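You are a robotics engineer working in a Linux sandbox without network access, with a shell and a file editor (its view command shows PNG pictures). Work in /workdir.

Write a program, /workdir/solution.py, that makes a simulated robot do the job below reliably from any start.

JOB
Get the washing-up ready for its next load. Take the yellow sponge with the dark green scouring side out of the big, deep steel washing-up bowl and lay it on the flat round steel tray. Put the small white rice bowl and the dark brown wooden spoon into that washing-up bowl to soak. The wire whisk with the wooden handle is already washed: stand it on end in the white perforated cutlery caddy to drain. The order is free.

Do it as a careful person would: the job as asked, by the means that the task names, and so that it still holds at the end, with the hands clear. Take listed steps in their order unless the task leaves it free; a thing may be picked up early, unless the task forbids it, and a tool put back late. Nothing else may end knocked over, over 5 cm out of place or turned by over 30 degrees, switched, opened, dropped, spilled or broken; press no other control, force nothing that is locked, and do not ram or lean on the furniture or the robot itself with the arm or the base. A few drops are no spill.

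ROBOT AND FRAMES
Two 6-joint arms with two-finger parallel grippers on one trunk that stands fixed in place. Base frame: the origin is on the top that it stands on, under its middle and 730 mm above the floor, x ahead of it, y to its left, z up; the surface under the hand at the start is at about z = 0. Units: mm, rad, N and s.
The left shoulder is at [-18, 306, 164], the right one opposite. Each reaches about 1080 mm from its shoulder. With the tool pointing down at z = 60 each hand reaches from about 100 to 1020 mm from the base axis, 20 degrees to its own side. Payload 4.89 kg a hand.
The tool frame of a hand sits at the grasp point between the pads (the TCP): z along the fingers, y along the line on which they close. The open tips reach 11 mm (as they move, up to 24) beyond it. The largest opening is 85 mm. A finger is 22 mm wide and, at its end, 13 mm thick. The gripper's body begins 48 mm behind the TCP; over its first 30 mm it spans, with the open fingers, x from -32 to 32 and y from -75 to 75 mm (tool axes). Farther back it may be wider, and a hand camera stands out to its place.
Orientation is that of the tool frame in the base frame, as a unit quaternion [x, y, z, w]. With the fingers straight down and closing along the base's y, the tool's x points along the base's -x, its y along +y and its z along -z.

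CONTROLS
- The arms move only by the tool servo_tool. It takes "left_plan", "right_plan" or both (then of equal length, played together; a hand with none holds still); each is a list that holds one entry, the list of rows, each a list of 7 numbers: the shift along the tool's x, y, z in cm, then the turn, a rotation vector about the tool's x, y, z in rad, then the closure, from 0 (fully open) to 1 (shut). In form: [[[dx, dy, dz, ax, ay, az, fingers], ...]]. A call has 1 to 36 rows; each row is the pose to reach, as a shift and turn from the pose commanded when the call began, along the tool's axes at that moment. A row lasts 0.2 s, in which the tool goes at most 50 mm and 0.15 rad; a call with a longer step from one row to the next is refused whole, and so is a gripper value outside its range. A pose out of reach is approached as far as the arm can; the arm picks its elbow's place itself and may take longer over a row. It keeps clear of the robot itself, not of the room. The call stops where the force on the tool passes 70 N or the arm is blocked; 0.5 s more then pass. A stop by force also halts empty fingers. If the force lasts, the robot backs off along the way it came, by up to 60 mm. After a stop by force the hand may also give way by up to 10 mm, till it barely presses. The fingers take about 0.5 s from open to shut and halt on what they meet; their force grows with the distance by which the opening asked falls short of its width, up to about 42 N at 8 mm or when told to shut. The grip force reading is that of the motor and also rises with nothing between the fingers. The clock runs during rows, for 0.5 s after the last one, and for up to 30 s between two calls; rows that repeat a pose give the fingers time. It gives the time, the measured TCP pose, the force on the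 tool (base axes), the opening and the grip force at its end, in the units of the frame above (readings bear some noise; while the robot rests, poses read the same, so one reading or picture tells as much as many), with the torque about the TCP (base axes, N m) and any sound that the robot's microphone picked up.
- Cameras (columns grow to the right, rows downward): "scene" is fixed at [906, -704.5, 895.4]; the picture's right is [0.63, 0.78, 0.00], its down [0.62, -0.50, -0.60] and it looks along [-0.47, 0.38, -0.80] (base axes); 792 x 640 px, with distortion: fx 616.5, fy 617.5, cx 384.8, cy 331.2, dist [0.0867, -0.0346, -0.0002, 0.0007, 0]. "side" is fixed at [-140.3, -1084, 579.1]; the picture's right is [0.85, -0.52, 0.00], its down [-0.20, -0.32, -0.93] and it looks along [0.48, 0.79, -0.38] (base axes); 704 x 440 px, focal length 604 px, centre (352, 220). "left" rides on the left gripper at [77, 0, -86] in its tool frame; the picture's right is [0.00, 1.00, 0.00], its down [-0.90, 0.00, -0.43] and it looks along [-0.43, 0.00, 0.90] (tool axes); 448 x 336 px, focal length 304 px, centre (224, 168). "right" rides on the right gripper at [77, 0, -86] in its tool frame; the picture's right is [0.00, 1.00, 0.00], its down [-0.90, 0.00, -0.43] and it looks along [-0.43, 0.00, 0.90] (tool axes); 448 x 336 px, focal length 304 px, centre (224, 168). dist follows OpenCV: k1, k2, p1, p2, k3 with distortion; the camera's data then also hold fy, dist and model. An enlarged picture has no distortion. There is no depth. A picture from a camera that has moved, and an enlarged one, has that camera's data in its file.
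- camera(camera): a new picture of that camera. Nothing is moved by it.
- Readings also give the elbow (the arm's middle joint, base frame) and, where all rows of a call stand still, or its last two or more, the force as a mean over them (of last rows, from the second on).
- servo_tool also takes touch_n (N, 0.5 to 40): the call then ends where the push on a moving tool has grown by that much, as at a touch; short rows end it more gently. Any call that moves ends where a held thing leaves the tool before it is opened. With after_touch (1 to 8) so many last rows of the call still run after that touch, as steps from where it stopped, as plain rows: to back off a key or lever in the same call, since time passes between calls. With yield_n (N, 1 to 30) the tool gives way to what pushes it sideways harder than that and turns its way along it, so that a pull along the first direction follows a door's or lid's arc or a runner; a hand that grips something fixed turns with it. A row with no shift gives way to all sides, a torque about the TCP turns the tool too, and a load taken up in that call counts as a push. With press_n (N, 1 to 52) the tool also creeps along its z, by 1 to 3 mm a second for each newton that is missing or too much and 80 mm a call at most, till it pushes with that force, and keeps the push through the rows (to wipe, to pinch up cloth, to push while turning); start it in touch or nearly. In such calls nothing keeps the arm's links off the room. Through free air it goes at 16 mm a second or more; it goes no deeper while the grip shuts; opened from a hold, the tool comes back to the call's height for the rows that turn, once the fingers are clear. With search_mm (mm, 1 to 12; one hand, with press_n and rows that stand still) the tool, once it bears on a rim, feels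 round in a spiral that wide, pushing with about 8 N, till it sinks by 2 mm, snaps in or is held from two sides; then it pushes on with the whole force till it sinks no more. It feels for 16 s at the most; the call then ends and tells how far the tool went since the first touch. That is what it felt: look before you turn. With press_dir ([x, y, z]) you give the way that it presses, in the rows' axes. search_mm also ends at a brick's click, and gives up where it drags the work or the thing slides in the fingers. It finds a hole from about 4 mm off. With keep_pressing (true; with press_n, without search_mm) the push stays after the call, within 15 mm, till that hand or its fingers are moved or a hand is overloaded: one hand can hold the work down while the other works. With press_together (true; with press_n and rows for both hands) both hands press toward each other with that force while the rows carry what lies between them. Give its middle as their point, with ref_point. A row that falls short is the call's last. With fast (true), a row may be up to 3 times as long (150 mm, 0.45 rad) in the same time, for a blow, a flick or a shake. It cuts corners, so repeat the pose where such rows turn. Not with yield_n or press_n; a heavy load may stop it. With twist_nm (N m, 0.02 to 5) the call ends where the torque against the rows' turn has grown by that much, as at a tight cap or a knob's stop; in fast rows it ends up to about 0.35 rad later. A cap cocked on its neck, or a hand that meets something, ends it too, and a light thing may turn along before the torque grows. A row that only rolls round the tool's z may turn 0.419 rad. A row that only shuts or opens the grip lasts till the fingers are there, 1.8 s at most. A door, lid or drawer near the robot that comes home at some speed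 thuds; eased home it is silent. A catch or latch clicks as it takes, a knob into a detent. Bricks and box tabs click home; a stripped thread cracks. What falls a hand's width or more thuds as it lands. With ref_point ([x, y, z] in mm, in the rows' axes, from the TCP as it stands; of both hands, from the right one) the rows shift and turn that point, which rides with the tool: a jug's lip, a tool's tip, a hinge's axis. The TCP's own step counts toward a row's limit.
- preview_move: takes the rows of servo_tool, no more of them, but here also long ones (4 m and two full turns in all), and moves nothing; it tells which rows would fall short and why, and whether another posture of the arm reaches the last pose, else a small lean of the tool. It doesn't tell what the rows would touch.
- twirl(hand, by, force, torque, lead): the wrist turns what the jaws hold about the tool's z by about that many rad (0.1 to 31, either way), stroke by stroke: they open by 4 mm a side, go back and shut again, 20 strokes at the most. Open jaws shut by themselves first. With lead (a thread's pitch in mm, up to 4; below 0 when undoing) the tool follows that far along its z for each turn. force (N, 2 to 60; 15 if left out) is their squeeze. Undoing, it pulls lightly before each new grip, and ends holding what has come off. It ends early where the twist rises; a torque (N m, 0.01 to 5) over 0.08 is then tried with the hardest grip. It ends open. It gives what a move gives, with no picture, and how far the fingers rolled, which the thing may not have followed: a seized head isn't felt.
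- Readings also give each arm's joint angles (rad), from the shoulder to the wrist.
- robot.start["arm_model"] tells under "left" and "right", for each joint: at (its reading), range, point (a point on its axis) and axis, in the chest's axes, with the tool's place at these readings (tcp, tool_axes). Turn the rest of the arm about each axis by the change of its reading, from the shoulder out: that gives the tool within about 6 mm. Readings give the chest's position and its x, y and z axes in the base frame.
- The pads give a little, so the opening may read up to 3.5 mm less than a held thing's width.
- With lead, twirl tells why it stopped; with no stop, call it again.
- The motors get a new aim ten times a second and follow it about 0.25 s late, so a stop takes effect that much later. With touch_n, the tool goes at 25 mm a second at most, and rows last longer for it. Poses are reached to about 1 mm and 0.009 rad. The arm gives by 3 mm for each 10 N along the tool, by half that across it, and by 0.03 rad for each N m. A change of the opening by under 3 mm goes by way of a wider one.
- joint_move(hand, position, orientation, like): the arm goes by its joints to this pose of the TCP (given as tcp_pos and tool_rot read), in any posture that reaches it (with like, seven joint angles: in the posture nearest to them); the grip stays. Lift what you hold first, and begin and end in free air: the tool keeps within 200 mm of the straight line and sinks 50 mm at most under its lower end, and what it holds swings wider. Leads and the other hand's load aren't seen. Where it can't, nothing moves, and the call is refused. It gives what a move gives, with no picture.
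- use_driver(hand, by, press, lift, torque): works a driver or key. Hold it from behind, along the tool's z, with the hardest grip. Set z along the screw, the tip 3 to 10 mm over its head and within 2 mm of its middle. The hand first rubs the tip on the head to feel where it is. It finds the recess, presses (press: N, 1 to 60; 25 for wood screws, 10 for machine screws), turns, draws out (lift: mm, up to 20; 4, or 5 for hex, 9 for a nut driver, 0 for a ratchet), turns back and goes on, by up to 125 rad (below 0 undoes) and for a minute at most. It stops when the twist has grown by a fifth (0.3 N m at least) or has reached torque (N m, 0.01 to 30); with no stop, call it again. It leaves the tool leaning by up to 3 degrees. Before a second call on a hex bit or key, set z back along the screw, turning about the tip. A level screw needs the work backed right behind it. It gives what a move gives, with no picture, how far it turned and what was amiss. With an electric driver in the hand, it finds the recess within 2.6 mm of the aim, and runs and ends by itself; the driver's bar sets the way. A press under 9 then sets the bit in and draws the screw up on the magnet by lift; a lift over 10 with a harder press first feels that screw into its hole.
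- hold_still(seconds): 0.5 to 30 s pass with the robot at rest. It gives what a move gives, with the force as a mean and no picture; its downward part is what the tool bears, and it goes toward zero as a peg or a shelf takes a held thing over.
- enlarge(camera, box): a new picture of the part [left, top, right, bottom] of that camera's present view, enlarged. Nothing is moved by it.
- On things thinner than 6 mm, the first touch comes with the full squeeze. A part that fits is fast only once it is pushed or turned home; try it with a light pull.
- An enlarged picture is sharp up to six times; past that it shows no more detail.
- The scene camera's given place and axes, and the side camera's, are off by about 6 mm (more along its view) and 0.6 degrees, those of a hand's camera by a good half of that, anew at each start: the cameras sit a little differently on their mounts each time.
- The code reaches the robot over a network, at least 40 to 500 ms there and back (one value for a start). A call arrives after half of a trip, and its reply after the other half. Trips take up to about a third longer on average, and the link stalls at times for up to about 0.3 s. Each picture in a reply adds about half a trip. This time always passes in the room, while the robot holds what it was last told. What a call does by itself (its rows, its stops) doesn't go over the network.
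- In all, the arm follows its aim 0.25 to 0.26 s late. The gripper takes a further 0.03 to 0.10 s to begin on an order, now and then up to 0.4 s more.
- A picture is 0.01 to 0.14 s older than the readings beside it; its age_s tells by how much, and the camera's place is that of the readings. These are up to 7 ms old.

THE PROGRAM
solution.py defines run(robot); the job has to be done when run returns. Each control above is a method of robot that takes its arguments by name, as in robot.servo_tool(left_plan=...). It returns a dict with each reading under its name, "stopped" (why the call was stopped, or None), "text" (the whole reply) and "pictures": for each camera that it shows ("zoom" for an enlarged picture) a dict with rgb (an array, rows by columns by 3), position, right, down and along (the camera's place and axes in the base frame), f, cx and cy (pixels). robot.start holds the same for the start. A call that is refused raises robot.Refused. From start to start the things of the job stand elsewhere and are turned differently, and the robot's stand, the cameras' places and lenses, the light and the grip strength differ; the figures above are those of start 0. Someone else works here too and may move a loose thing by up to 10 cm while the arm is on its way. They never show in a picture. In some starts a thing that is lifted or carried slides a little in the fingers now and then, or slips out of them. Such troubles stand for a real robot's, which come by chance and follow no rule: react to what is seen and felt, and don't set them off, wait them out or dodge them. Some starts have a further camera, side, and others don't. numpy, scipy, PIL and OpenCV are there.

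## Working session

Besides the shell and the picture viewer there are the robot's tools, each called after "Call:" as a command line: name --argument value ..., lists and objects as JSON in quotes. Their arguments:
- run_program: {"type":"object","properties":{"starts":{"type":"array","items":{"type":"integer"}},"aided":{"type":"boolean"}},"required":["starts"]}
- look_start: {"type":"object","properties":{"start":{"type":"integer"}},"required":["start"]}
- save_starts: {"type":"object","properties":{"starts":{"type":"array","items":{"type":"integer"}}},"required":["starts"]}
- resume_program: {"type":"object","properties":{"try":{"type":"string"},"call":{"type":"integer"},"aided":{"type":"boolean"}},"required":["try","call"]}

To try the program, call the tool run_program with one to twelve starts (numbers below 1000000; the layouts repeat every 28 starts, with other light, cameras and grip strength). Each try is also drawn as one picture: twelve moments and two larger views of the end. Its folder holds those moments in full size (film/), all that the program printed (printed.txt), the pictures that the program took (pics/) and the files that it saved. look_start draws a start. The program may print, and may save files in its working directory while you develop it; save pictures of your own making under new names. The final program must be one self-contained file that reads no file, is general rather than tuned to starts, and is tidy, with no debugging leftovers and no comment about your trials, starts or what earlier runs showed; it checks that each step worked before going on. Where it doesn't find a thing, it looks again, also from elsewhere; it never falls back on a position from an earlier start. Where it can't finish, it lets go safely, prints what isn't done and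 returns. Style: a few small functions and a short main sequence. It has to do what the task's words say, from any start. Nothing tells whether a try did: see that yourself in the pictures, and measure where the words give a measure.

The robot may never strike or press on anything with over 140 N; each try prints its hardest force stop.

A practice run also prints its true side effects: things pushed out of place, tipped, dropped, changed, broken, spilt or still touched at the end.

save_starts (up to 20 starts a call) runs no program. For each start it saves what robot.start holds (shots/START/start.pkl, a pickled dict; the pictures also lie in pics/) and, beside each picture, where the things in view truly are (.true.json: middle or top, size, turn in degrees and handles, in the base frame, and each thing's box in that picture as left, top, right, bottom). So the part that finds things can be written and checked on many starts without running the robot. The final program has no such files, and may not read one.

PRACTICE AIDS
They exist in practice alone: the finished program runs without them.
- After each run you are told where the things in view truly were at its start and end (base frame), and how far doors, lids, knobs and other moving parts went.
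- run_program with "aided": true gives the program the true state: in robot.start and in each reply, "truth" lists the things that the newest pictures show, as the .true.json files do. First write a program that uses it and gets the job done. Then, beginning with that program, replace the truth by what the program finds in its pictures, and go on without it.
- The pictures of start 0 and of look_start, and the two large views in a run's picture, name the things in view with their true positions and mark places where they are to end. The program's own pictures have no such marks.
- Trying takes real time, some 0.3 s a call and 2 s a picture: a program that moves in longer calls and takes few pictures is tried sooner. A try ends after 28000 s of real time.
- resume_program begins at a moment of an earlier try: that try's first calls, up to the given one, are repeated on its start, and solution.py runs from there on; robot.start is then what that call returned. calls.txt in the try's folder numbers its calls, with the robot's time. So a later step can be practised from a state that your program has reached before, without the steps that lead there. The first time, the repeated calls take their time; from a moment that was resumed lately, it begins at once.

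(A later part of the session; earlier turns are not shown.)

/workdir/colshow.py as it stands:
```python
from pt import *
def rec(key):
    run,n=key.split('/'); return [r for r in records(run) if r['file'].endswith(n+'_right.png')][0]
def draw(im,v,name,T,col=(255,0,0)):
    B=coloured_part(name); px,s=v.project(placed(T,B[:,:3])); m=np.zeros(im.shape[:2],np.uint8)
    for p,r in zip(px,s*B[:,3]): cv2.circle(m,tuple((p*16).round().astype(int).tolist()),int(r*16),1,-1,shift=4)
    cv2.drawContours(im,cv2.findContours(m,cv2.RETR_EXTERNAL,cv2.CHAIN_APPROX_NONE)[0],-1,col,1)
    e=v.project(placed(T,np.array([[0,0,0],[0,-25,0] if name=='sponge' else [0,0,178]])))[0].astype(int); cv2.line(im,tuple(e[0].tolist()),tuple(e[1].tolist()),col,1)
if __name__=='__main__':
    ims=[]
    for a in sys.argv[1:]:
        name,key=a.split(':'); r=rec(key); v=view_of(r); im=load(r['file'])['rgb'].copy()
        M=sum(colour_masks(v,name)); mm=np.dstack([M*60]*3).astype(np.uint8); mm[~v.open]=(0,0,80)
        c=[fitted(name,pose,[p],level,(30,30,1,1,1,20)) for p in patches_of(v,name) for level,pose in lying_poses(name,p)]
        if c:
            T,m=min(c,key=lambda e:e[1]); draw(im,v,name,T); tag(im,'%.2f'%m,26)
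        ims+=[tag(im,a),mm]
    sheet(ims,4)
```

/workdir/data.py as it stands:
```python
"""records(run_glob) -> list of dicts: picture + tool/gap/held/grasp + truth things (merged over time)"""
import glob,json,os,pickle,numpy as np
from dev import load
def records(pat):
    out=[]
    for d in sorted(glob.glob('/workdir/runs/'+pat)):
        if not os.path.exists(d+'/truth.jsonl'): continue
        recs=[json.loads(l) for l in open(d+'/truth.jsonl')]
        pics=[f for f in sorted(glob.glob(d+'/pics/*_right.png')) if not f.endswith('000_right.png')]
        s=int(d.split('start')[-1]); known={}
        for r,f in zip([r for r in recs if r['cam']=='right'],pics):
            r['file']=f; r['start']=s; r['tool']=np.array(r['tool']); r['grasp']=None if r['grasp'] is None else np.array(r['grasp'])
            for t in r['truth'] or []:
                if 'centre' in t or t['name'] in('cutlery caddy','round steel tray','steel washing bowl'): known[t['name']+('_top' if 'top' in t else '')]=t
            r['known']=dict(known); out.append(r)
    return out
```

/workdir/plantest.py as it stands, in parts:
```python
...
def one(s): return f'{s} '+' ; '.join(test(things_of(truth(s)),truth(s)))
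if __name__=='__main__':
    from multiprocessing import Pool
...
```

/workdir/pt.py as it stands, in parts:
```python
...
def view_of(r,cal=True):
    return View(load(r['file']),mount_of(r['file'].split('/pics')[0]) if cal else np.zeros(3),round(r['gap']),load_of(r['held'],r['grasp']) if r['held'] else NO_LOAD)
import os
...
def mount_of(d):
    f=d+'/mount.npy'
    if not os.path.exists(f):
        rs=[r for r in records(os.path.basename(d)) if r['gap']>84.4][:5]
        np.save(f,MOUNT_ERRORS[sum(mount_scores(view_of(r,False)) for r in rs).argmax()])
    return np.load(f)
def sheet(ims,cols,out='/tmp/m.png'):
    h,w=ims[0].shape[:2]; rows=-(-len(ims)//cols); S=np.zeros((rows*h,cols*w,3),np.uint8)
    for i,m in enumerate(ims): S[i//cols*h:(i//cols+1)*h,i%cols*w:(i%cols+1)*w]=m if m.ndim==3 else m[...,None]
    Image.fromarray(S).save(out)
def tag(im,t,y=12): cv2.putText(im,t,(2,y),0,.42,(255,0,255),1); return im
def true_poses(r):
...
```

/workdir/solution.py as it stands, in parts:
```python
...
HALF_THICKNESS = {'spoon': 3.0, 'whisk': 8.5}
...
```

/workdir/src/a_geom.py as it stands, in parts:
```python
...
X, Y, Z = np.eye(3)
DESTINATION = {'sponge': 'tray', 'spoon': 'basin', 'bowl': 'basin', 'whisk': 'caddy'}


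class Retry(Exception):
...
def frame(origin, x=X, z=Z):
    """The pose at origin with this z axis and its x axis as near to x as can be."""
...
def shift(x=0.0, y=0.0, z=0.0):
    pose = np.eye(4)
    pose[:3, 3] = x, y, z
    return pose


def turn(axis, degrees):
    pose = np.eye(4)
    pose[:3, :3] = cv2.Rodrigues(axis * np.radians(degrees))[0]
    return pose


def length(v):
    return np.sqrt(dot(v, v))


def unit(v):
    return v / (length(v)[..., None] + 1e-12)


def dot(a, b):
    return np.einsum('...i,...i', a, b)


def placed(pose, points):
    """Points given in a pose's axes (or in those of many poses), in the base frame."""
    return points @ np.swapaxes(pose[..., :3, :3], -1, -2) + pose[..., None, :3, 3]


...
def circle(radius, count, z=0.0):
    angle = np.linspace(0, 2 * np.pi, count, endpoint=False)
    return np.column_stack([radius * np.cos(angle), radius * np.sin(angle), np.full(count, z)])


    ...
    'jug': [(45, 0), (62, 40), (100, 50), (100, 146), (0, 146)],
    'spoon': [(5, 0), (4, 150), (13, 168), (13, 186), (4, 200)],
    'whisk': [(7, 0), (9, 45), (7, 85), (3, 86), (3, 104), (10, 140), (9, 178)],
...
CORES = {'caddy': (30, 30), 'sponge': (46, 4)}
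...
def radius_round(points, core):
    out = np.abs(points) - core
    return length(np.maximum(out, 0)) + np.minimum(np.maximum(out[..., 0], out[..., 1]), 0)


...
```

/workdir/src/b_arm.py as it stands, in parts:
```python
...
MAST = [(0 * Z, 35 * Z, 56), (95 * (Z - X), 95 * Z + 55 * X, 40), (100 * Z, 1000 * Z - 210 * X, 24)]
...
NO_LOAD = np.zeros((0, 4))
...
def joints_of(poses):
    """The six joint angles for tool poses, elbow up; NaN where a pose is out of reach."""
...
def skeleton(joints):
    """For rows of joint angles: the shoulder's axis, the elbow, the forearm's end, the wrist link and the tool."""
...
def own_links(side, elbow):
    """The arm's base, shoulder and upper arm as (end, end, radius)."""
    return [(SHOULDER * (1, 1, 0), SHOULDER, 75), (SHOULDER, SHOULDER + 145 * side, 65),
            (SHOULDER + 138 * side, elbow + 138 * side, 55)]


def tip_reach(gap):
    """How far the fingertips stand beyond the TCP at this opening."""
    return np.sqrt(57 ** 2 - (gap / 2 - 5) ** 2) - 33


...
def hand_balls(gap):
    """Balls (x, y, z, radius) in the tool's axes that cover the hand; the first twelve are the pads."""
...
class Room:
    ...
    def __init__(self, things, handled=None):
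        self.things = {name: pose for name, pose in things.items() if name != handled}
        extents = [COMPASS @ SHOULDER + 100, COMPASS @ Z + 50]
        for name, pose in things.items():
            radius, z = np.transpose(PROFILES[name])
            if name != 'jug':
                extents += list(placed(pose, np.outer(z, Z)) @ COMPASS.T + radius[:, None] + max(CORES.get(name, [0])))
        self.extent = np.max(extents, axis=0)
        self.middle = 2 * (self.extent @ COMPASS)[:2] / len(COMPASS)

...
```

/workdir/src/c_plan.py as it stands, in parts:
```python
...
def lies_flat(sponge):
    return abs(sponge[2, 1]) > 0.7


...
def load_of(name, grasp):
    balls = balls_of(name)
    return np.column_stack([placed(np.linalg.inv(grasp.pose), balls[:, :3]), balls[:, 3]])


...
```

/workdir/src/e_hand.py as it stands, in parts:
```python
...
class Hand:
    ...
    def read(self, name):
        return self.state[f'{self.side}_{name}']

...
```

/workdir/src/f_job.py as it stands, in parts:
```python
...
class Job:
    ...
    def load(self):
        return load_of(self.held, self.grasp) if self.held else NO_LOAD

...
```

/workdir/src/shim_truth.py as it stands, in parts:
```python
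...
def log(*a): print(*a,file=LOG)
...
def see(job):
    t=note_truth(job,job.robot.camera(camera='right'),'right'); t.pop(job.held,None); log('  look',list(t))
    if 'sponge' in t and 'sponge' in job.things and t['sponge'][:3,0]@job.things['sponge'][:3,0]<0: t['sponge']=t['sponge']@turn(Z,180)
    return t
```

```bash
cd /workdir; export OMP_NUM_THREADS=1 OPENBLAS_NUM_THREADS=1; python3 - <<'E'
s=open('src/a_geom.py').read()
s=s.replace("""    'spoon': [(5, 0)""","""    'cup': [(38, 0), (48, 114), (0, 114)],
    'spoon': [(5, 0)""")
s=s.replace("'bowl': 'basin', 'whisk': 'caddy'}\n","'bowl': 'basin', 'whisk': 'caddy'}\nBYSTANDERS = ('jug', 'cup')\n")
open('src/a_geom.py','w').write(s)
s=open('src/b_arm.py').read()
s=s.replace("if name != 'jug':","if name not in BYSTANDERS:")
open('src/b_arm.py','w').write(s)
E
cat > src/d_see.py <<'E'


# ---------------------------------------------------------------- what the hand's camera shows

CAMERA = frame((77, 0, -86), Y, np.array([-0.43, 0, 0.902]))
MOUNT_ERRORS = np.array(list(product(range(-13, 14), repeat=3)))
CELL = 2.0
AREA = np.dstack(np.meshgrid(CELL * np.arange(576) - 200, CELL * np.arange(640) - 860))


class View:
    """A picture from the hand, with its colours taken relative to the table's and the robot itself left out."""

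    def __init__(self, picture, mount_error, gap):
        given = frame(np.array(picture['position']), np.array(picture['right']), np.array(picture['along']))
        self.tool, self.axes, self.focal = given @ np.linalg.inv(CAMERA), given[:3, :3].T, picture['f']
        self.eye = given[:3, 3] + self.tool[:3, :3] @ mount_error
        self.middle = np.array([picture['cx'], picture['cy']]) - 0.5
        rgb = picture['rgb'].astype(np.float32)
        pixels = (np.dstack(np.indices(rgb.shape[:2])[::-1]) - self.middle) / self.focal
        self.rays = unit(np.dstack([pixels, np.ones(rgb.shape[:2])]) @ self.axes)
        self.open = np.ones(rgb.shape[:2], bool)
        for *centre, radius in robot_balls(self.tool, gap) - (*self.eye, 0):
            if length(centre) > radius + 20:
                self.open &= self.rays @ centre < np.sqrt(dot(centre, centre) - radius ** 2)
        self.inner = cv2.erode(self.open.astype(np.uint8), np.ones((5, 5)), borderValue=0) > 0
        grey = self.open & (np.ptp(rgb, axis=2) < 0.2 * rgb[..., 1])
        self.rgb = rgb / (np.median(rgb[grey], axis=0) if grey.any() else np.float32(150))
        self.light = np.log(self.rgb.mean(axis=2) + 0.2)

    def project(self, points):
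        """Pixels, and how many pixels a millimetre spans there."""
        local = (points - self.eye) @ self.axes.T
        scale = self.focal / np.maximum(local[..., 2], 1)
        return self.middle + local[..., :2] * scale[..., None], scale

    def on_level(self, rays, height):
        return self.eye + rays * (height - self.eye[2]) / np.minimum(rays[..., 2:], -0.05)

    def from_above(self, image, height):
        """An image of this view as a map of the area at this height."""
        lens = np.array([[self.focal, 0, self.middle[0]], [0, self.focal, self.middle[1]], Z])
        grid = np.column_stack([CELL * X, CELL * Y, np.r_[AREA[0, 0], height] - self.eye])
        return cv2.warpPerspective(image.astype(np.float32), lens @ self.axes @ grid, AREA.shape[1::-1],
                                   flags=cv2.INTER_LINEAR | cv2.WARP_INVERSE_MAP)

    def sample(self, image, points):
        pixels = self.project(points)[0].astype(np.float32).reshape(-1, points.shape[-2], 2)
        return cv2.remap(np.asarray(image, np.float32), pixels, None, cv2.INTER_LINEAR).reshape(points.shape[:-1])

    def share_shown(self, pose, points):
        return self.sample(self.inner, placed(pose, points)).mean()


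def robot_balls(tool, gap):
    """Balls (base frame) that cover what the camera can see of the robot."""
    fingers = [(x, s * (gap / 2 + 5 + 0.3 * back), tip_reach(gap) - 4 - back, 9 + 0.2 * back)
               for s, x, back in product((-1, 1), (-7, 0, 7), range(0, 60, 6))]
    hand = np.vstack([fingers, hand_balls(gap)[12:29] + (0, 0, 0, 6)])
    side, elbow = (part[0] for part in skeleton(joints_of(tool[None]))[:2])
    body = [(*point, radius) for a, b, radius in MAST + own_links(side, elbow) if np.isfinite(b).all()
            for point in np.linspace(a, b, int(2 * length(b - a) / radius) + 2)]
    return np.vstack([np.column_stack([placed(tool, hand[:, :3]), hand[:, 3]]), body])


def mount_scores(picture):
    """How well each offset of the camera from its given place fits the edges of the fully open pads."""
    view = View(picture, np.zeros(3), 85)
    edges = [((9, 42.5, 11), (-9, 42.5, 11), -Y), ((-11, 42.5, 8), (-11, 42.5, -22), -Y),
             ((11, 44, 11), (11, 48, 11), Z), ((11, 44, 8), (11, 44, -22), Y)]
    sides = [np.vstack([(np.linspace(a, b, 8) + step * across) * (1, finger, 1)
                        for (a, b, across), finger in product(edges, (-1, 1))]) for step in (0.7, -0.7)]
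    image = np.log(cv2.GaussianBlur(view.rgb.mean(axis=2), (0, 0), 0.8) + 0.1)
    bright, dark = (view.sample(image, placed(view.tool, points - MOUNT_ERRORS[:, None])) for points in sides)
    return np.tanh(2 * (bright - dark)).sum(axis=1)


# ---------------------------------------------------------------- finding the vessels by their rims

# For each height, the radii of the edges there, below 0 where it gets darker outward; and the match that counts.
RIMS = {'basin': {137: (146, 154, -160, 164)}, 'tray': {40: (-132, 140, -147), 4: (-51, 56, -93)},
        'caddy': {106: (3, -11)}, 'bowl': {60: (63.5, -68)}, 'jug': {144: (59,), 3: (-38, 42)}}
MATCH_NEEDED = {'basin': 0.4, 'tray': 0.35, 'caddy': 0.5, 'bowl': 0.36, 'jug': 0.5}


def slopes(image):
    """The slope at each pixel as a complex number, with all clear edges counting the same."""
    slope = cv2.Sobel(image, cv2.CV_32F, 1, 0) + np.complex64(1j) * cv2.Sobel(image, cv2.CV_32F, 0, 1)
    return slope / np.hypot(np.abs(slope), np.float32(0.15))


@cache
def rim_spectrum(name, height, yaw):
    cells = np.fft.ifftshift(AREA - AREA[len(AREA) // 2, AREA.shape[1] // 2], axes=(0, 1))
    radius = radius_round(cells @ turn(Z, yaw)[:2, :2], CORES.get(name, 0)).astype(np.float32)
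    weight = sum(np.sign(edge) * np.exp(-((radius - abs(edge)) / 1.6) ** 2) for edge in RIMS[name][height])
    return fft2((slopes(radius) * weight / np.abs(weight).sum()).astype(np.complex64)).conj()


def find_vessel(view, name, known):
    """Its pose and how sure that is, from 1 up. A part of the rim will do where the vessel was known to stand."""
    yaws, spectra = range(0, 90, 6) if name in CORES else [0], 0
    for height in RIMS[name]:
        blur = max(0.3 * CELL * view.focal / max(view.eye[2] - height, 60), 0.4)
        level = view.from_above(cv2.GaussianBlur(view.light, (0, 0), blur), height)
        plain = view.from_above(view.open & (np.ptp(view.rgb, axis=2) < 0.3), height)
        edges = fft2(slopes(level) * (cv2.blur(plain, (3, 3)) > 0.99))
        spectra += edges * np.array([rim_spectrum(name, height, yaw) for yaw in yaws])
    matches = ifft2(spectra).real / len(RIMS[name])
    turned, row, column = np.unravel_index(matches.argmax(), matches.shape)
    pose, sureness = shift(*AREA[row, column]) @ turn(Z, yaws[turned]), matches.max() / MATCH_NEEDED[name]
    if name == 'bowl' and known is not None and length((pose - known)[:3, 3]) < 12:
        sureness /= max(view.share_shown(pose, circle(66, 40, 60)), 0.4)
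    return pose, sureness
E
cat > src/d2_col.py <<'E'


# ---------------------------------------------------------------- finding the other things by their colours

# How a thing can lie: its middle's height, its top's, its roll, and the least and most length and width it shows.
WAYS_TO_LIE = {'sponge': [(41, 77, 0, (100, 150), (22, 90)), (17, 34, -90, (95, 150), (55, 100))],
               'spoon': [(3, 4, 0, (150, 260), (18, 50))], 'whisk': [(8.5, 9, 0, (64, 125), (11, 32))]}
MISFIT_ALLOWED = {'sponge': 0.9, 'spoon': 0.5, 'whisk': 0.5}


@cache
def coloured_part(name):
    """Balls (x, y, z, radius) that outline the part of a thing that is told by its colour."""
    if name == 'sponge':
        grid = np.array(list(product(*(np.linspace(-1, 1, count) for count in (21, 4, 13)))))
        angle, radius, z = (grid[(np.abs(grid) == 1).sum(axis=1) > 1] * (0.428, 11, 33.5) + 132 * Y).T
        return np.column_stack([radius * np.sin(angle), radius * np.cos(angle) - 132, z, np.full(len(z), 3)])
    z, radius = {'spoon': ((5, 130, 154, 165, 176, 190), (5.7, 3.5, 4, 12, 15.5, 11)),
                 'whisk': ((6, 20, 60, 81), (7.5, 8.5, 8.5, 6))}[name]
    return np.array([(0, 0, h, np.interp(h, z, radius)) for h in np.arange(z[0], z[-1] + 1, 3)])


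def colour_masks(view, name):
    """Where the picture has the colour of a thing, from faintly (as under water) to clearly."""
    light = np.log(cv2.GaussianBlur(view.rgb, (0, 0), 0.6) + 0.1)
    red, yellow = light[..., 0] - light[..., 1], light[..., 1] - light[..., 2]
    if name == 'cup':
        tint, levels = yellow, [1.1]
    elif name == 'sponge':
        tint, levels = np.maximum(-red, yellow / 2) * ((red < 0.1) & (yellow > 0.03) & (yellow < 1.1)), [0.1, 0.15, 0.22]
    else:
        tint, levels = red * ((yellow > 0.53 * red) == (name == 'whisk')), [0.02, 0.045, 0.09, 0.16]
    return [((tint > level) & view.open).astype(np.uint8) for level in levels]


class Patch:
    """A patch of a thing's colour in a view."""

    def __init__(self, view, contour, away):
        self.view, self.away, self.rays = view, away, view.rays[contour[:, 1], contour[:, 0]]
        outline = contour[view.inner[contour[:, 1], contour[:, 0]]]
        self.outline, self.whole = outline[::len(outline) // 90 + 1], len(outline) == len(contour)

    def rectangle(self, height):
        """The pose, the length and the width of a level rectangle round it."""
        middle, sizes, degrees = cv2.minAreaRect(self.view.on_level(self.rays, height)[:, :2].astype(np.float32))
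        return shift(*middle) @ turn(Z, degrees + 90 * np.argmax(sizes)), max(sizes), min(sizes)

    def misfits(self, centres, radii):
        """How far its outline is from that of some balls, and how far each ball lies from the colour."""
        pixels, scale = self.view.project(centres)
        outline = ((length(self.outline[:, None] - pixels) + 0.5) / scale - radii).min(axis=1)
        return np.r_[outline, self.view.sample(self.away, centres) / scale] / (1 + 1 / scale.mean())


def patches_of(view, name):
    for mask in colour_masks(view, name):
        away = cv2.distanceTransform(view.open & (1 - mask), cv2.DIST_L2, 3)
        contours = cv2.findContours(mask, cv2.RETR_EXTERNAL, cv2.CHAIN_APPROX_NONE)[0]
        patches = [Patch(view, contour[:, 0], away) for contour in contours if cv2.contourArea(contour) > 120]
        yield from (patch for patch in patches if len(patch.outline) > 20)


def centre_of(name, pose):
    return placed(pose, coloured_part(name)[:, :3]).mean(axis=0) if name in WAYS_TO_LIE else pose[:3, 3]


def fitted(name, pose, patch, leeway):
    """The pose near this one that fits the patch best, and how good the fit is, from 1 up.
    The leeway is for shifts (mm) and turns (degrees) along the base's axes."""
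    balls, pivot = coloured_part(name), centre_of(name, pose)

    def moved(change):
        step = change * leeway
        return shift(*pivot + step[:3]) @ turn(step[3:], 1) @ shift(*-pivot) @ pose

    def misfits(change):
        return np.r_[patch.misfits(placed(moved(change), balls[:, :3]), balls[:, 3]), change]

    best = least_squares(misfits, np.zeros(6), lambda change: approx_fprime(change, misfits, 0.3 / np.array(leeway)),
                         loss='soft_l1', max_nfev=15, ftol=0.01)
    return moved(best.x), MISFIT_ALLOWED[name] * len(patch.outline) / (2 * best.cost + 1)


def lying_poses(name, patch):
    """Ways in which the thing could lie on a level surface to give the patch."""
    for height, top, roll, lengths, widths in WAYS_TO_LIE[name]:
        level, long, wide = patch.rectangle(top)
        if lengths[0] < long < lengths[1] and widths[0] < wide < widths[1]:
            lying = turn(X, roll) if name == 'sponge' else frame(-coloured_part(name)[:, 2].mean() * X, Z, X)
            yield from (level @ turn(Z, flip) @ shift(z=height) @ lying for flip in (0, 180))


def wires_shown(view, whisk):
    """How much more of fine lines there is where the whisk's wires would be than beside them."""
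    across, along = np.meshgrid(np.arange(-24, 25, 1.5), np.arange(90, 172, 2))
    points = placed(whisk, np.dstack([0 * along, across, along]))
    lines = np.tanh(np.abs(np.diff(view.sample(view.light, points), 2)) / 0.08)
    inside = (np.abs(across) <= np.interp(along, (104, 135), (3, 10)))[:, 1:-1]
    return (lines[inside].mean() - lines[~inside].mean()) * (view.sample(view.inner, points).mean() > 0.8)


def find_coloured(view, name, known):
    """Its pose and how sure that is, from 1 up. A part of the thing will do where it was known to lie."""
    outline, fresh, followed = coloured_part(name)[:, :3], [], [(None, 0)]
    for patch in patches_of(view, name):
        for guess in lying_poses(name, patch):
            pose, sureness = fitted(name, guess, patch, (30, 30, 0.05, 0.05, 0.05, 20))
            wires = wires_shown(view, pose) / 0.07 if name == 'whisk' else 1
            if min(sureness, wires) >= 1 and view.share_shown(pose, outline) > 0.9:
                fresh.append((pose, sureness * wires))
        if known is not None and np.median(patch.misfits(placed(known, outline), 0)[:len(patch.outline)]) < 20:
            pose, sureness = fitted(name, known, patch, (2, 2, 0.05, 0.05, 0.05, 2))
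            if length(placed(pose - known, outline)).max() < 15:
                followed.append((pose, sureness))
    return max(fresh or followed, key=lambda sighting: sighting[1])


def find_standing_whisk(view, caddy):
    """The caddy's pose, and 1 if the handle's colour shows in its opening, seen from above."""
    opening = radius_round(((view.on_level(view.rays, 107) - caddy[:3, 3]) @ caddy[:3, :3])[..., :2], CORES['caddy']) < 11
    area = (colour_masks(view, 'whisk')[2] & opening).sum() * (view.eye[2] / view.focal) ** 2
    return caddy, float(area > 100)


def find_cup(view):
    boxes = [patch.rectangle(70) for patch in patches_of(view, 'cup') if patch.whole]
    return max([(pose, wide / long * 2) for pose, long, wide in boxes if 55 < wide < long < 170] + [(None, 0)],
               key=lambda sighting: sighting[1])
E
python3 - <<'E'
s=open('/workdir/pt.py').read()
s=s.replace(",round(r['gap']),load_of(r['held'],r['grasp']) if r['held'] else NO_LOAD)",",round(r['gap']))").replace("mount_scores(view_of(r,False))","mount_scores(load(r['file']))")
open('/workdir/pt.py','w').write(s)
E
cat > seetest.py <<'E'
from pt import *
import pickle
from multiprocessing import Pool
cv2.setNumThreads(1)
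def one(r):
    t=true_poses(r); v=view_of(r); out=[]
    if v.axes[2,2]>-0.6 or (r['held'] and r['tool'][2,3]>100): return out
    for name in ('sponge','spoon','whisk','cup','bowl'):
        if name not in t or (r['held'] and r['held']!=name): continue
        T=t[name].copy(); t0=time.time()
        if name=='sponge' and not lies_flat(T): T=shift(0,5,0)@shift(*T[:3,3])
        elif name=='sponge': T=T@turn(X,180)
        if name=='spoon': T[2,3]=3
        if name=='bowl': T[2,3]=0
        K=shift(2,-2)@T
        if name=='cup': pose,s=find_cup(v); vis=v.share_shown(T,circle(40,12,112))
        elif name=='bowl':
            if v.eye[2]>260: continue
            pose,s=find_vessel(v,name,K); vis=v.share_shown(T,circle(66,40,60))
        else: pose,s=find_coloured(v,name,K); vis=v.share_shown(T,coloured_part(name)[:,:3])
        c=centre_of(name,T); where='basin' if length(c[:2]-t['basin'][:2,3])<140 else 'caddy' if 'caddy' in t and name=='whisk' and length(c[:2]-t['caddy'][:2,3])<80 else ''
        o=dict(name=name,file=r['file'][14:-10].replace('/pics',''),h=v.eye[2],vis=vis,s=s,where=where,held=r['held'],time=time.time()-t0,err=None if pose is None else (centre_of(name,pose)-c)[:2],ang=None if pose is None else np.degrees(np.arccos(np.clip(pose[:3,2]@T[:3,2],-1,1))))
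        if name in HALF_THICKNESS and v.eye[2]<230 and not where and s>=1:
            o['shifted']=[d for d in(-90,-60,-30,30,60,90) if (lambda p,s:s>=1 and length((p-T@shift(z=d))[:3,3])<15)(*find_coloured(v,name,T@shift(z=d)))]
        out.append(o)
    return out
if __name__=='__main__':
    R=[r for r in records('01[4567]_*') if 'basin' in true_poses(r)]
    with Pool(2) as p: O=sum(p.map(one,R,8),[])
    pickle.dump(O,open('/tmp/see.pkl','wb'))
E
cat > seesum.py <<'E'
import pickle,numpy as np
O=pickle.load(open('/tmp/see.pkl','rb')); L=np.linalg.norm
for name,where in sorted({(o['name'],o['where']) for o in O}):
  for lab,f in (('far',lambda o:o['h']>=260 and o['vis']>.95),('near',lambda o:o['h']<260 and o['vis']>.1 and not o['held']),('held',lambda o:o['held'])):
    q=[o for o in O if (o['name'],o['where'])==(name,where) and f(o)]
    if not q: continue
    g=[o for o in q if o['s']>=1 and L(o['err'])<25]
    print(name,where,lab,len(g),'/',len(q),'s',np.percentile([o['s'] for o in g] or [0],[0,10,50]).round(1),'err',np.percentile([L(o['err']) for o in g] or [0],[50,90,100]).round(1),'ang',np.percentile([o['ang'] for o in g] or [0],[50,100]).round(1),'t',round(max(o['time'] for o in q),1))
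    m=[(o['file'],int(o['h']),round(float(o['vis']),1),round(float(o['s']),1)) for o in q if not any(o is x for x in g)]
    if m and where!='caddy': print('     miss',m[:7])
print('false',[(o['name'],o['where'],o['file'],round(float(o['s']),1),int(L(o['err']))) for o in O if o['s']>=1 and L(o['err'])>=25])
print('shifted',[(o['name'],o['file'],o['held'],o['shifted']) for o in O if o.get('shifted')],sum('shifted' in o for o in O))
E
time python3 seetest.py; python3 seesum.py
```

```text
bowl  near 13 / 13 s [1.1 1.2 1.5] err [3.  6.  6.4] ang [0. 0.] t 0.1
bowl  held 4 / 12 s [1.1 1.1 1.2] err [2.6 3.4 3.6] ang [0. 0.] t 0.1
     miss [('014_start12/117', 146, 0.3, 1.0), ('014_start13/121', 143, 0.2, 0.7), ('014_start16/137', 141, 0.2, 0.7), ('014_start20/146', 140, 0.2, 0.8), ('014_start6/124', 146, 0.3, 0.8), ('014_start8/179', 144, 0.2, 0.8), ('014_start9/117', 147, 0.2, 0.9)]
bowl basin held 9 / 32 s [1.1 1.2 1.2] err [4.1 9.  9.1] ang [0. 0.] t 0.1
     miss [('014_start12/128', 163, 0.4, 0.4), ('014_start12/136', 164, 0.4, 0.4), ('014_start12/144', 161, 0.3, 0.4), ('014_start13/131', 160, 0.3, 0.5), ('014_start13/139', 161, 0.3, 0.5), ('014_start13/147', 161, 0.3, 0.5), ('014_start16/147', 157, 0.3, 0.5)]
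cup  far 13 / 16 s [1.6 1.6 1.6] err [ 7.6 22.3 23.4] ang [0. 0.] t 0.0
     miss [('017_start22/004', 607, 1.0, 1.6), ('017_start23/004', 600, 1.0, 1.7), ('017_start3/004', 597, 1.0, 1.8)]
cup  near 0 / 1 s [0. 0. 0.] err [0. 0. 0.] ang [0. 0.] t 0.0
     miss [('014_start16/068', 231, 0.9, 0.0)]
sponge  far 23 / 23 s [4.6 5.7 8.7] err [2.3 6.  9. ] ang [  1.2 179.7] t 0.7
sponge  near 1 / 1 s [1.9 1.9 1.9] err [4.3 4.3 4.3] ang [0.6 0.6] t 0.1
sponge basin far 55 / 58 s [1.7 1.8 2.8] err [2.4 4.1 8.3] ang [0. 0.] t 0.8
     miss [('014_start13/006', 537, 1.0, 0.8), ('014_start18/006', 536, 1.0, 0.9), ('017_start3/009', 538, 1.0, 0.3)]
sponge basin near 12 / 12 s [1.3 1.4 1.5] err [1.9 2.9 4. ] ang [0. 0.] t 0.5
sponge basin held 0 / 12 s [0. 0. 0.] err [0. 0. 0.] ang [0. 0.] t 0.5
     miss [('014_start12/022', 167, 0.6, 0.7), ('014_start13/023', 165, 0.6, 0.7), ('014_start14/024', 162, 0.6, 0.7), ('014_start15/023', 162, 0.6, 0.8), ('014_start16/022', 163, 0.6, 0.6), ('014_start18/023', 163, 0.5, 0.7), ('014_start20/023', 161, 0.6, 0.7)]
spoon  far 139 / 142 s [2.7 4.9 7.2] err [2.9 5.7 7.9] ang [0.3 1.4] t 0.5
     miss [('014_start8/139', 600, 1.0, 0.0), ('014_start8/153', 602, 1.0, 0.0), ('014_start8/165', 603, 1.0, 0.0)]
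spoon  near 49 / 50 s [1.6 2.5 4.9] err [2.4 3.  3.4] ang [0.3 2.3] t 0.6
     miss [('014_start16/071', 121, 0.3, 0.6)]
spoon  held 13 / 13 s [3.8 3.9 6.5] err [2.4 2.5 2.7] ang [0.4 0.8] t 0.1
spoon basin far 8 / 14 s [1.1 1.5 2.5] err [2.  3.  3.1] ang [0.5 0.8] t 0.2
     miss [('014_start12/102', 599, 1.0, 0.9), ('014_start12/104', 541, 1.0, 0.6), ('014_start15/101', 598, 1.0, 0.4), ('014_start15/104', 486, 1.0, 0.0), ('014_start7/132', 450, 1.0, 0.9), ('014_start9/124', 600, 1.0, 0.0)]
spoon basin held 0 / 14 s [0. 0. 0.] err [0. 0. 0.] ang [0. 0.] t 0.4
     miss [('014_start13/105', 176, 0.6, 0.2), ('014_start14/104', 158, 0.7, 0.6), ('014_start14/113', 157, 0.8, 0.6), ('014_start14/121', 156, 0.7, 0.5), ('014_start14/129', 159, 0.6, 0.6), ('014_start14/137', 159, 0.6, 0.6), ('014_start14/145', 156, 0.6, 0.6)]
whisk  far 137 / 147 s [ 1.1  4.1 20.4] err [ 3.1  5.8 10.2] ang [0.3 1.3] t 0.3
     miss [('014_start20/080', 311, 1.0, 0.0), ('014_start20/103', 523, 1.0, 0.0), ('014_start5/079', 320, 1.0, 0.0), ('014_start5/099', 532, 1.0, 0.0), ('014_start7/103', 315, 1.0, 0.0), ('014_start8/147', 326, 1.0, 0.9), ('014_start8/148', 326, 1.0, 1.0)]
whisk  near 40 / 45 s [ 2.6  3.  19.6] err [2.8 4.  5.5] ang [0.3 0.9] t 0.4
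     miss [('014_start7/056', 110, 1.0, 0.8), ('014_start8/126', 165, 0.8, 0.9), ('016_start6/098', 212, 0.5, 0.3), ('016_start6/101', 182, 1.0, 0.4), ('016_start6/113', 190, 1.0, 0.2)]
whisk  held 32 / 39 s [1.8 2.1 3.1] err [3.2 4.  4.5] ang [0.3 0.6] t 0.3
     miss [('014_start5/056', 146, 1.0, 0.6), ('014_start9/055', 143, 1.0, 0.2), ('015_start9/023', 87, 0.6, 0.9), ('016_start6/089', 171, 0.3, 0.2), ('016_start6/104', 152, 0.9, 0.2), ('016_start6/106', 201, 1.0, 0.2), ('016_start6/109', 201, 1.0, 0.2)]
whisk caddy far 0 / 21 s [0. 0. 0.] err [0. 0. 0.] ang [0. 0.] t 0.2
false [('whisk', 'caddy', '014_start12/102', 2.2, 45), ('cup', '', '017_start22/004', 1.6, 25), ('cup', '', '017_start23/004', 1.7, 29), ('cup', '', '017_start3/004', 1.8, 30)]
shifted [('spoon', '014_start12/090', 'spoon', [-30]), ('spoon', '014_start14/095', 'spoon', [-30, 30]), ('spoon', '014_start15/089', 'spoon', [-60, -30, 30]), ('spoon', '014_start16/110', 'spoon', [-30, 30]), ('spoon', '014_start20/094', 'spoon', [-30]), ('spoon', '014_start20/117', 'spoon', [-30]), ('spoon', '014_start5/113', 'spoon', [-30]), ('spoon', '014_start6/094', 'spoon', [-30]), ('spoon', '014_start7/115', 'spoon', [-30, 30]), ('spoon', '014_start8/050', None, [-60, -30]), ('spoon', '014_start8/079', None, [-30]), ('spoon', '014_start8/084', None, [-30, 30, 60]), ('spoon', '014_start8/103', None, [-30]), ('spoon', '014_start8/108', None, [-30, 30, 60]), ('spoon', '014_start8/130', 'spoon', [-30]), ('spoon', '014_start9/089', 'spoon', [-60, -30, 60]), ('spoon', '015_start1/017', None, [-30, 30, 60, 90]), ('spoon', '015_start5/017', None, [-30, 30, 60, 90]), ('spoon', '015_start9/018', None, [-60, -30]), ('spoon', '016_start2/017', None, [-30]), ('spoon', '016_start2/032', None, [-30]), ('spoon', '016_start2/034', None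, [-30]), ('spoon', '016_start6/101', None, [-30])] 130
real	4m5.246s
user	7m8.256s
sys	0m12.651s
```

```bash
cd /workdir; export OMP_NUM_THREADS=1 OPENBLAS_NUM_THREADS=1; cat > /tmp/t8.py <<'E'
import sys; sys.path.insert(0,'/workdir')
from pt import *
from colshow import rec,draw
import pickle
O=pickle.load(open('/tmp/see.pkl','rb'))
for o in O:
    if o['name'] in HALF_THICKNESS and o['h']<200 and o['s']>=1 and not o['where'] and o['file'][:9] in('014_start','015_start') and o['file'].split('/')[0][-1] in '256':
        r=rec(o['file']); T=true_poses(r)[o['name']]; print(o['name'],o['file'],int(o['h']),(np.r_[o['err'],0]@T[:3,:3]).round(1)[1:],o['err'].round(1),(np.r_[o['err'],0]@r['tool'][:3,:3]).round(1),mount_of(r['file'].split('/pics')[0]))
ims=[]
for name,key in [('whisk','014_start7/056'),('whisk','014_start8/126'),('whisk','014_start8/147'),('whisk','015_start9/023'),('spoon','014_start7/132'),('spoon','014_start12/102'),('spoon','014_start15/101'),('spoon','014_start16/071')]:
    r=rec(key); v=view_of(r); im=load(r['file'])['rgb'].copy(); M=sum(colour_masks(v,name)); mm=np.dstack([M*60]*3).astype(np.uint8); mm[~v.open]=(0,0,80)
    p,s=find_coloured(v,name,true_poses(r)[name])
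    if p is not None: draw(im,v,name,p,(0,255,0))
    ims+=[tag(im,key+' %.1f'%s),mm]
sheet(ims,4)
E
python3 /tmp/t8.py
```

```text
spoon 014_start12/050 195 [0.1 3.1] [-0.1 -3.1] [2.5 0.4 1.8] [-2 -1 -1]
whisk 014_start12/050 195 [0.2 3.8] [ 0.1 -3.8] [3.1 0.2 2.2] [-2 -1 -1]
whisk 014_start12/055 140 [-0.2  4.1] [ 0.6 -4. ] [ 3.3 -0.2  2.3] [-2 -1 -1]
spoon 014_start12/085 168 [1.2 1.4] [-1.2 -1.4] [-1.4 -1.2  0. ] [-2 -1 -1]
spoon 014_start12/090 111 [0.7 2. ] [-0.7 -2. ] [-2.  -0.7 -0. ] [-2 -1 -1]
spoon 014_start15/085 164 [-2.  -0.6] [-2.  -0.1] [0.6 2.  0. ] [ 0 -2  3]
spoon 014_start15/089 107 [-2.  -1.2] [-2.2 -0.7] [1.2 2.  0. ] [ 0 -2  3]
spoon 014_start16/051 192 [0.6 1. ] [-0.7 -0.9] [0.7 0.7 0.5] [2 1 3]
whisk 014_start16/051 192 [-0.5 -1.9] [0.6 1.9] [-1.6 -0.5 -1.1] [2 1 3]
spoon 014_start16/052 192 [0.6 1.1] [-0.8 -1. ] [0.8 0.8 0.6] [2 1 3]
whisk 014_start16/052 192 [-0.2  1.3] [ 0.2 -1.3] [ 1.  -0.2  0.7] [2 1 3]
whisk 014_start16/071 121 [-0.6  0.3] [ 0.5 -0.3] [-0.2  0.6  0.1] [2 1 3]
whisk 014_start16/076 69 [-0.7 -0.7] [0.7 0.7] [ 0.6  0.7 -0.3] [2 1 3]
spoon 014_start16/105 163 [ 1.2 -0.4] [-1.2  0.6] [ 0.4 -1.2  0. ] [2 1 3]
spoon 014_start16/110 107 [1.6 2.2] [-1.9 -2. ] [-2.2 -1.6  0. ] [2 1 3]
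spoon 014_start5/086 170 [ 0.7 -0.8] [ 0.9 -0.5] [ 0.8 -0.7 -0. ] [ 0  3 -6]
spoon 014_start5/091 115 [-0.2 -1.6] [ 0.4 -1.5] [ 1.6  0.2 -0. ] [ 0  3 -6]
spoon 014_start5/108 171 [1.1 0. ] [1.  0.5] [-0.1 -1.1 -0. ] [ 0  3 -6]
spoon 014_start5/113 116 [-0.2 -2.4] [ 0.8 -2.3] [2.4 0.2 0. ] [ 0  3 -6]
spoon 014_start6/052 197 [-2.8  1.4] [ 2.8 -1.4] [ 1.2 -2.8  0.8] [ 2 -1 -2]
whisk 014_start6/052 197 [-3.8  2.5] [ 3.8 -2.5] [ 2.1 -3.8  1.4] [ 2 -1 -2]
whisk 014_start6/057 146 [-3.   3.4] [ 3.  -3.4] [ 2.8 -3.   1.9] [ 2 -1 -2]
spoon 014_start6/090 168 [-1.5 -0.1] [1.5 0.1] [ 0.1  1.5 -0. ] [ 2 -1 -2]
spoon 014_start6/094 112 [-1.9  1.7] [ 1.9 -1.7] [-1.7  1.9 -0. ] [ 2 -1 -2]
spoon 015_start2/017 194 [-1.5  2.4] [ 1.5 -2.4] [ 2.1 -1.3  1.5] [ 2  1 -1]
whisk 015_start2/017 194 [-1.2 -3.9] [-0.9 -4. ] [3.2 1.2 2.2] [ 2  1 -1]
whisk 015_start2/022 142 [-0.3 -3.2] [-0.  -3.2] [2.6 0.3 1.9] [ 2  1 -1]
spoon 015_start5/017 199 [ 2.8 -1.9] [ 3.4 -0.7] [ 0.5 -3.4  0.3] [ 0  3 -6]
whisk 015_start5/017 199 [ 0.3 -2.3] [ 0.2 -2.3] [ 1.9 -0.3  1.3] [ 0  3 -6]
whisk 015_start5/022 145 [-0.  -2.8] [-0.1 -2.8] [2.3 0.  1.6] [ 0  3 -6]
spoon 015_start6/018 194 [-2.2 -1. ] [2.2 1. ] [0.8 2.2 0.6] [ 2 -1 -2]
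whisk 015_start6/018 194 [-3.6 -1.1] [3.6 1.1] [0.9 3.6 0.6] [ 2 -1 -2]
whisk 015_start6/023 143 [-3.2 -0.7] [3.2 0.7] [0.6 3.2 0.4] [ 2 -1 -2]
```

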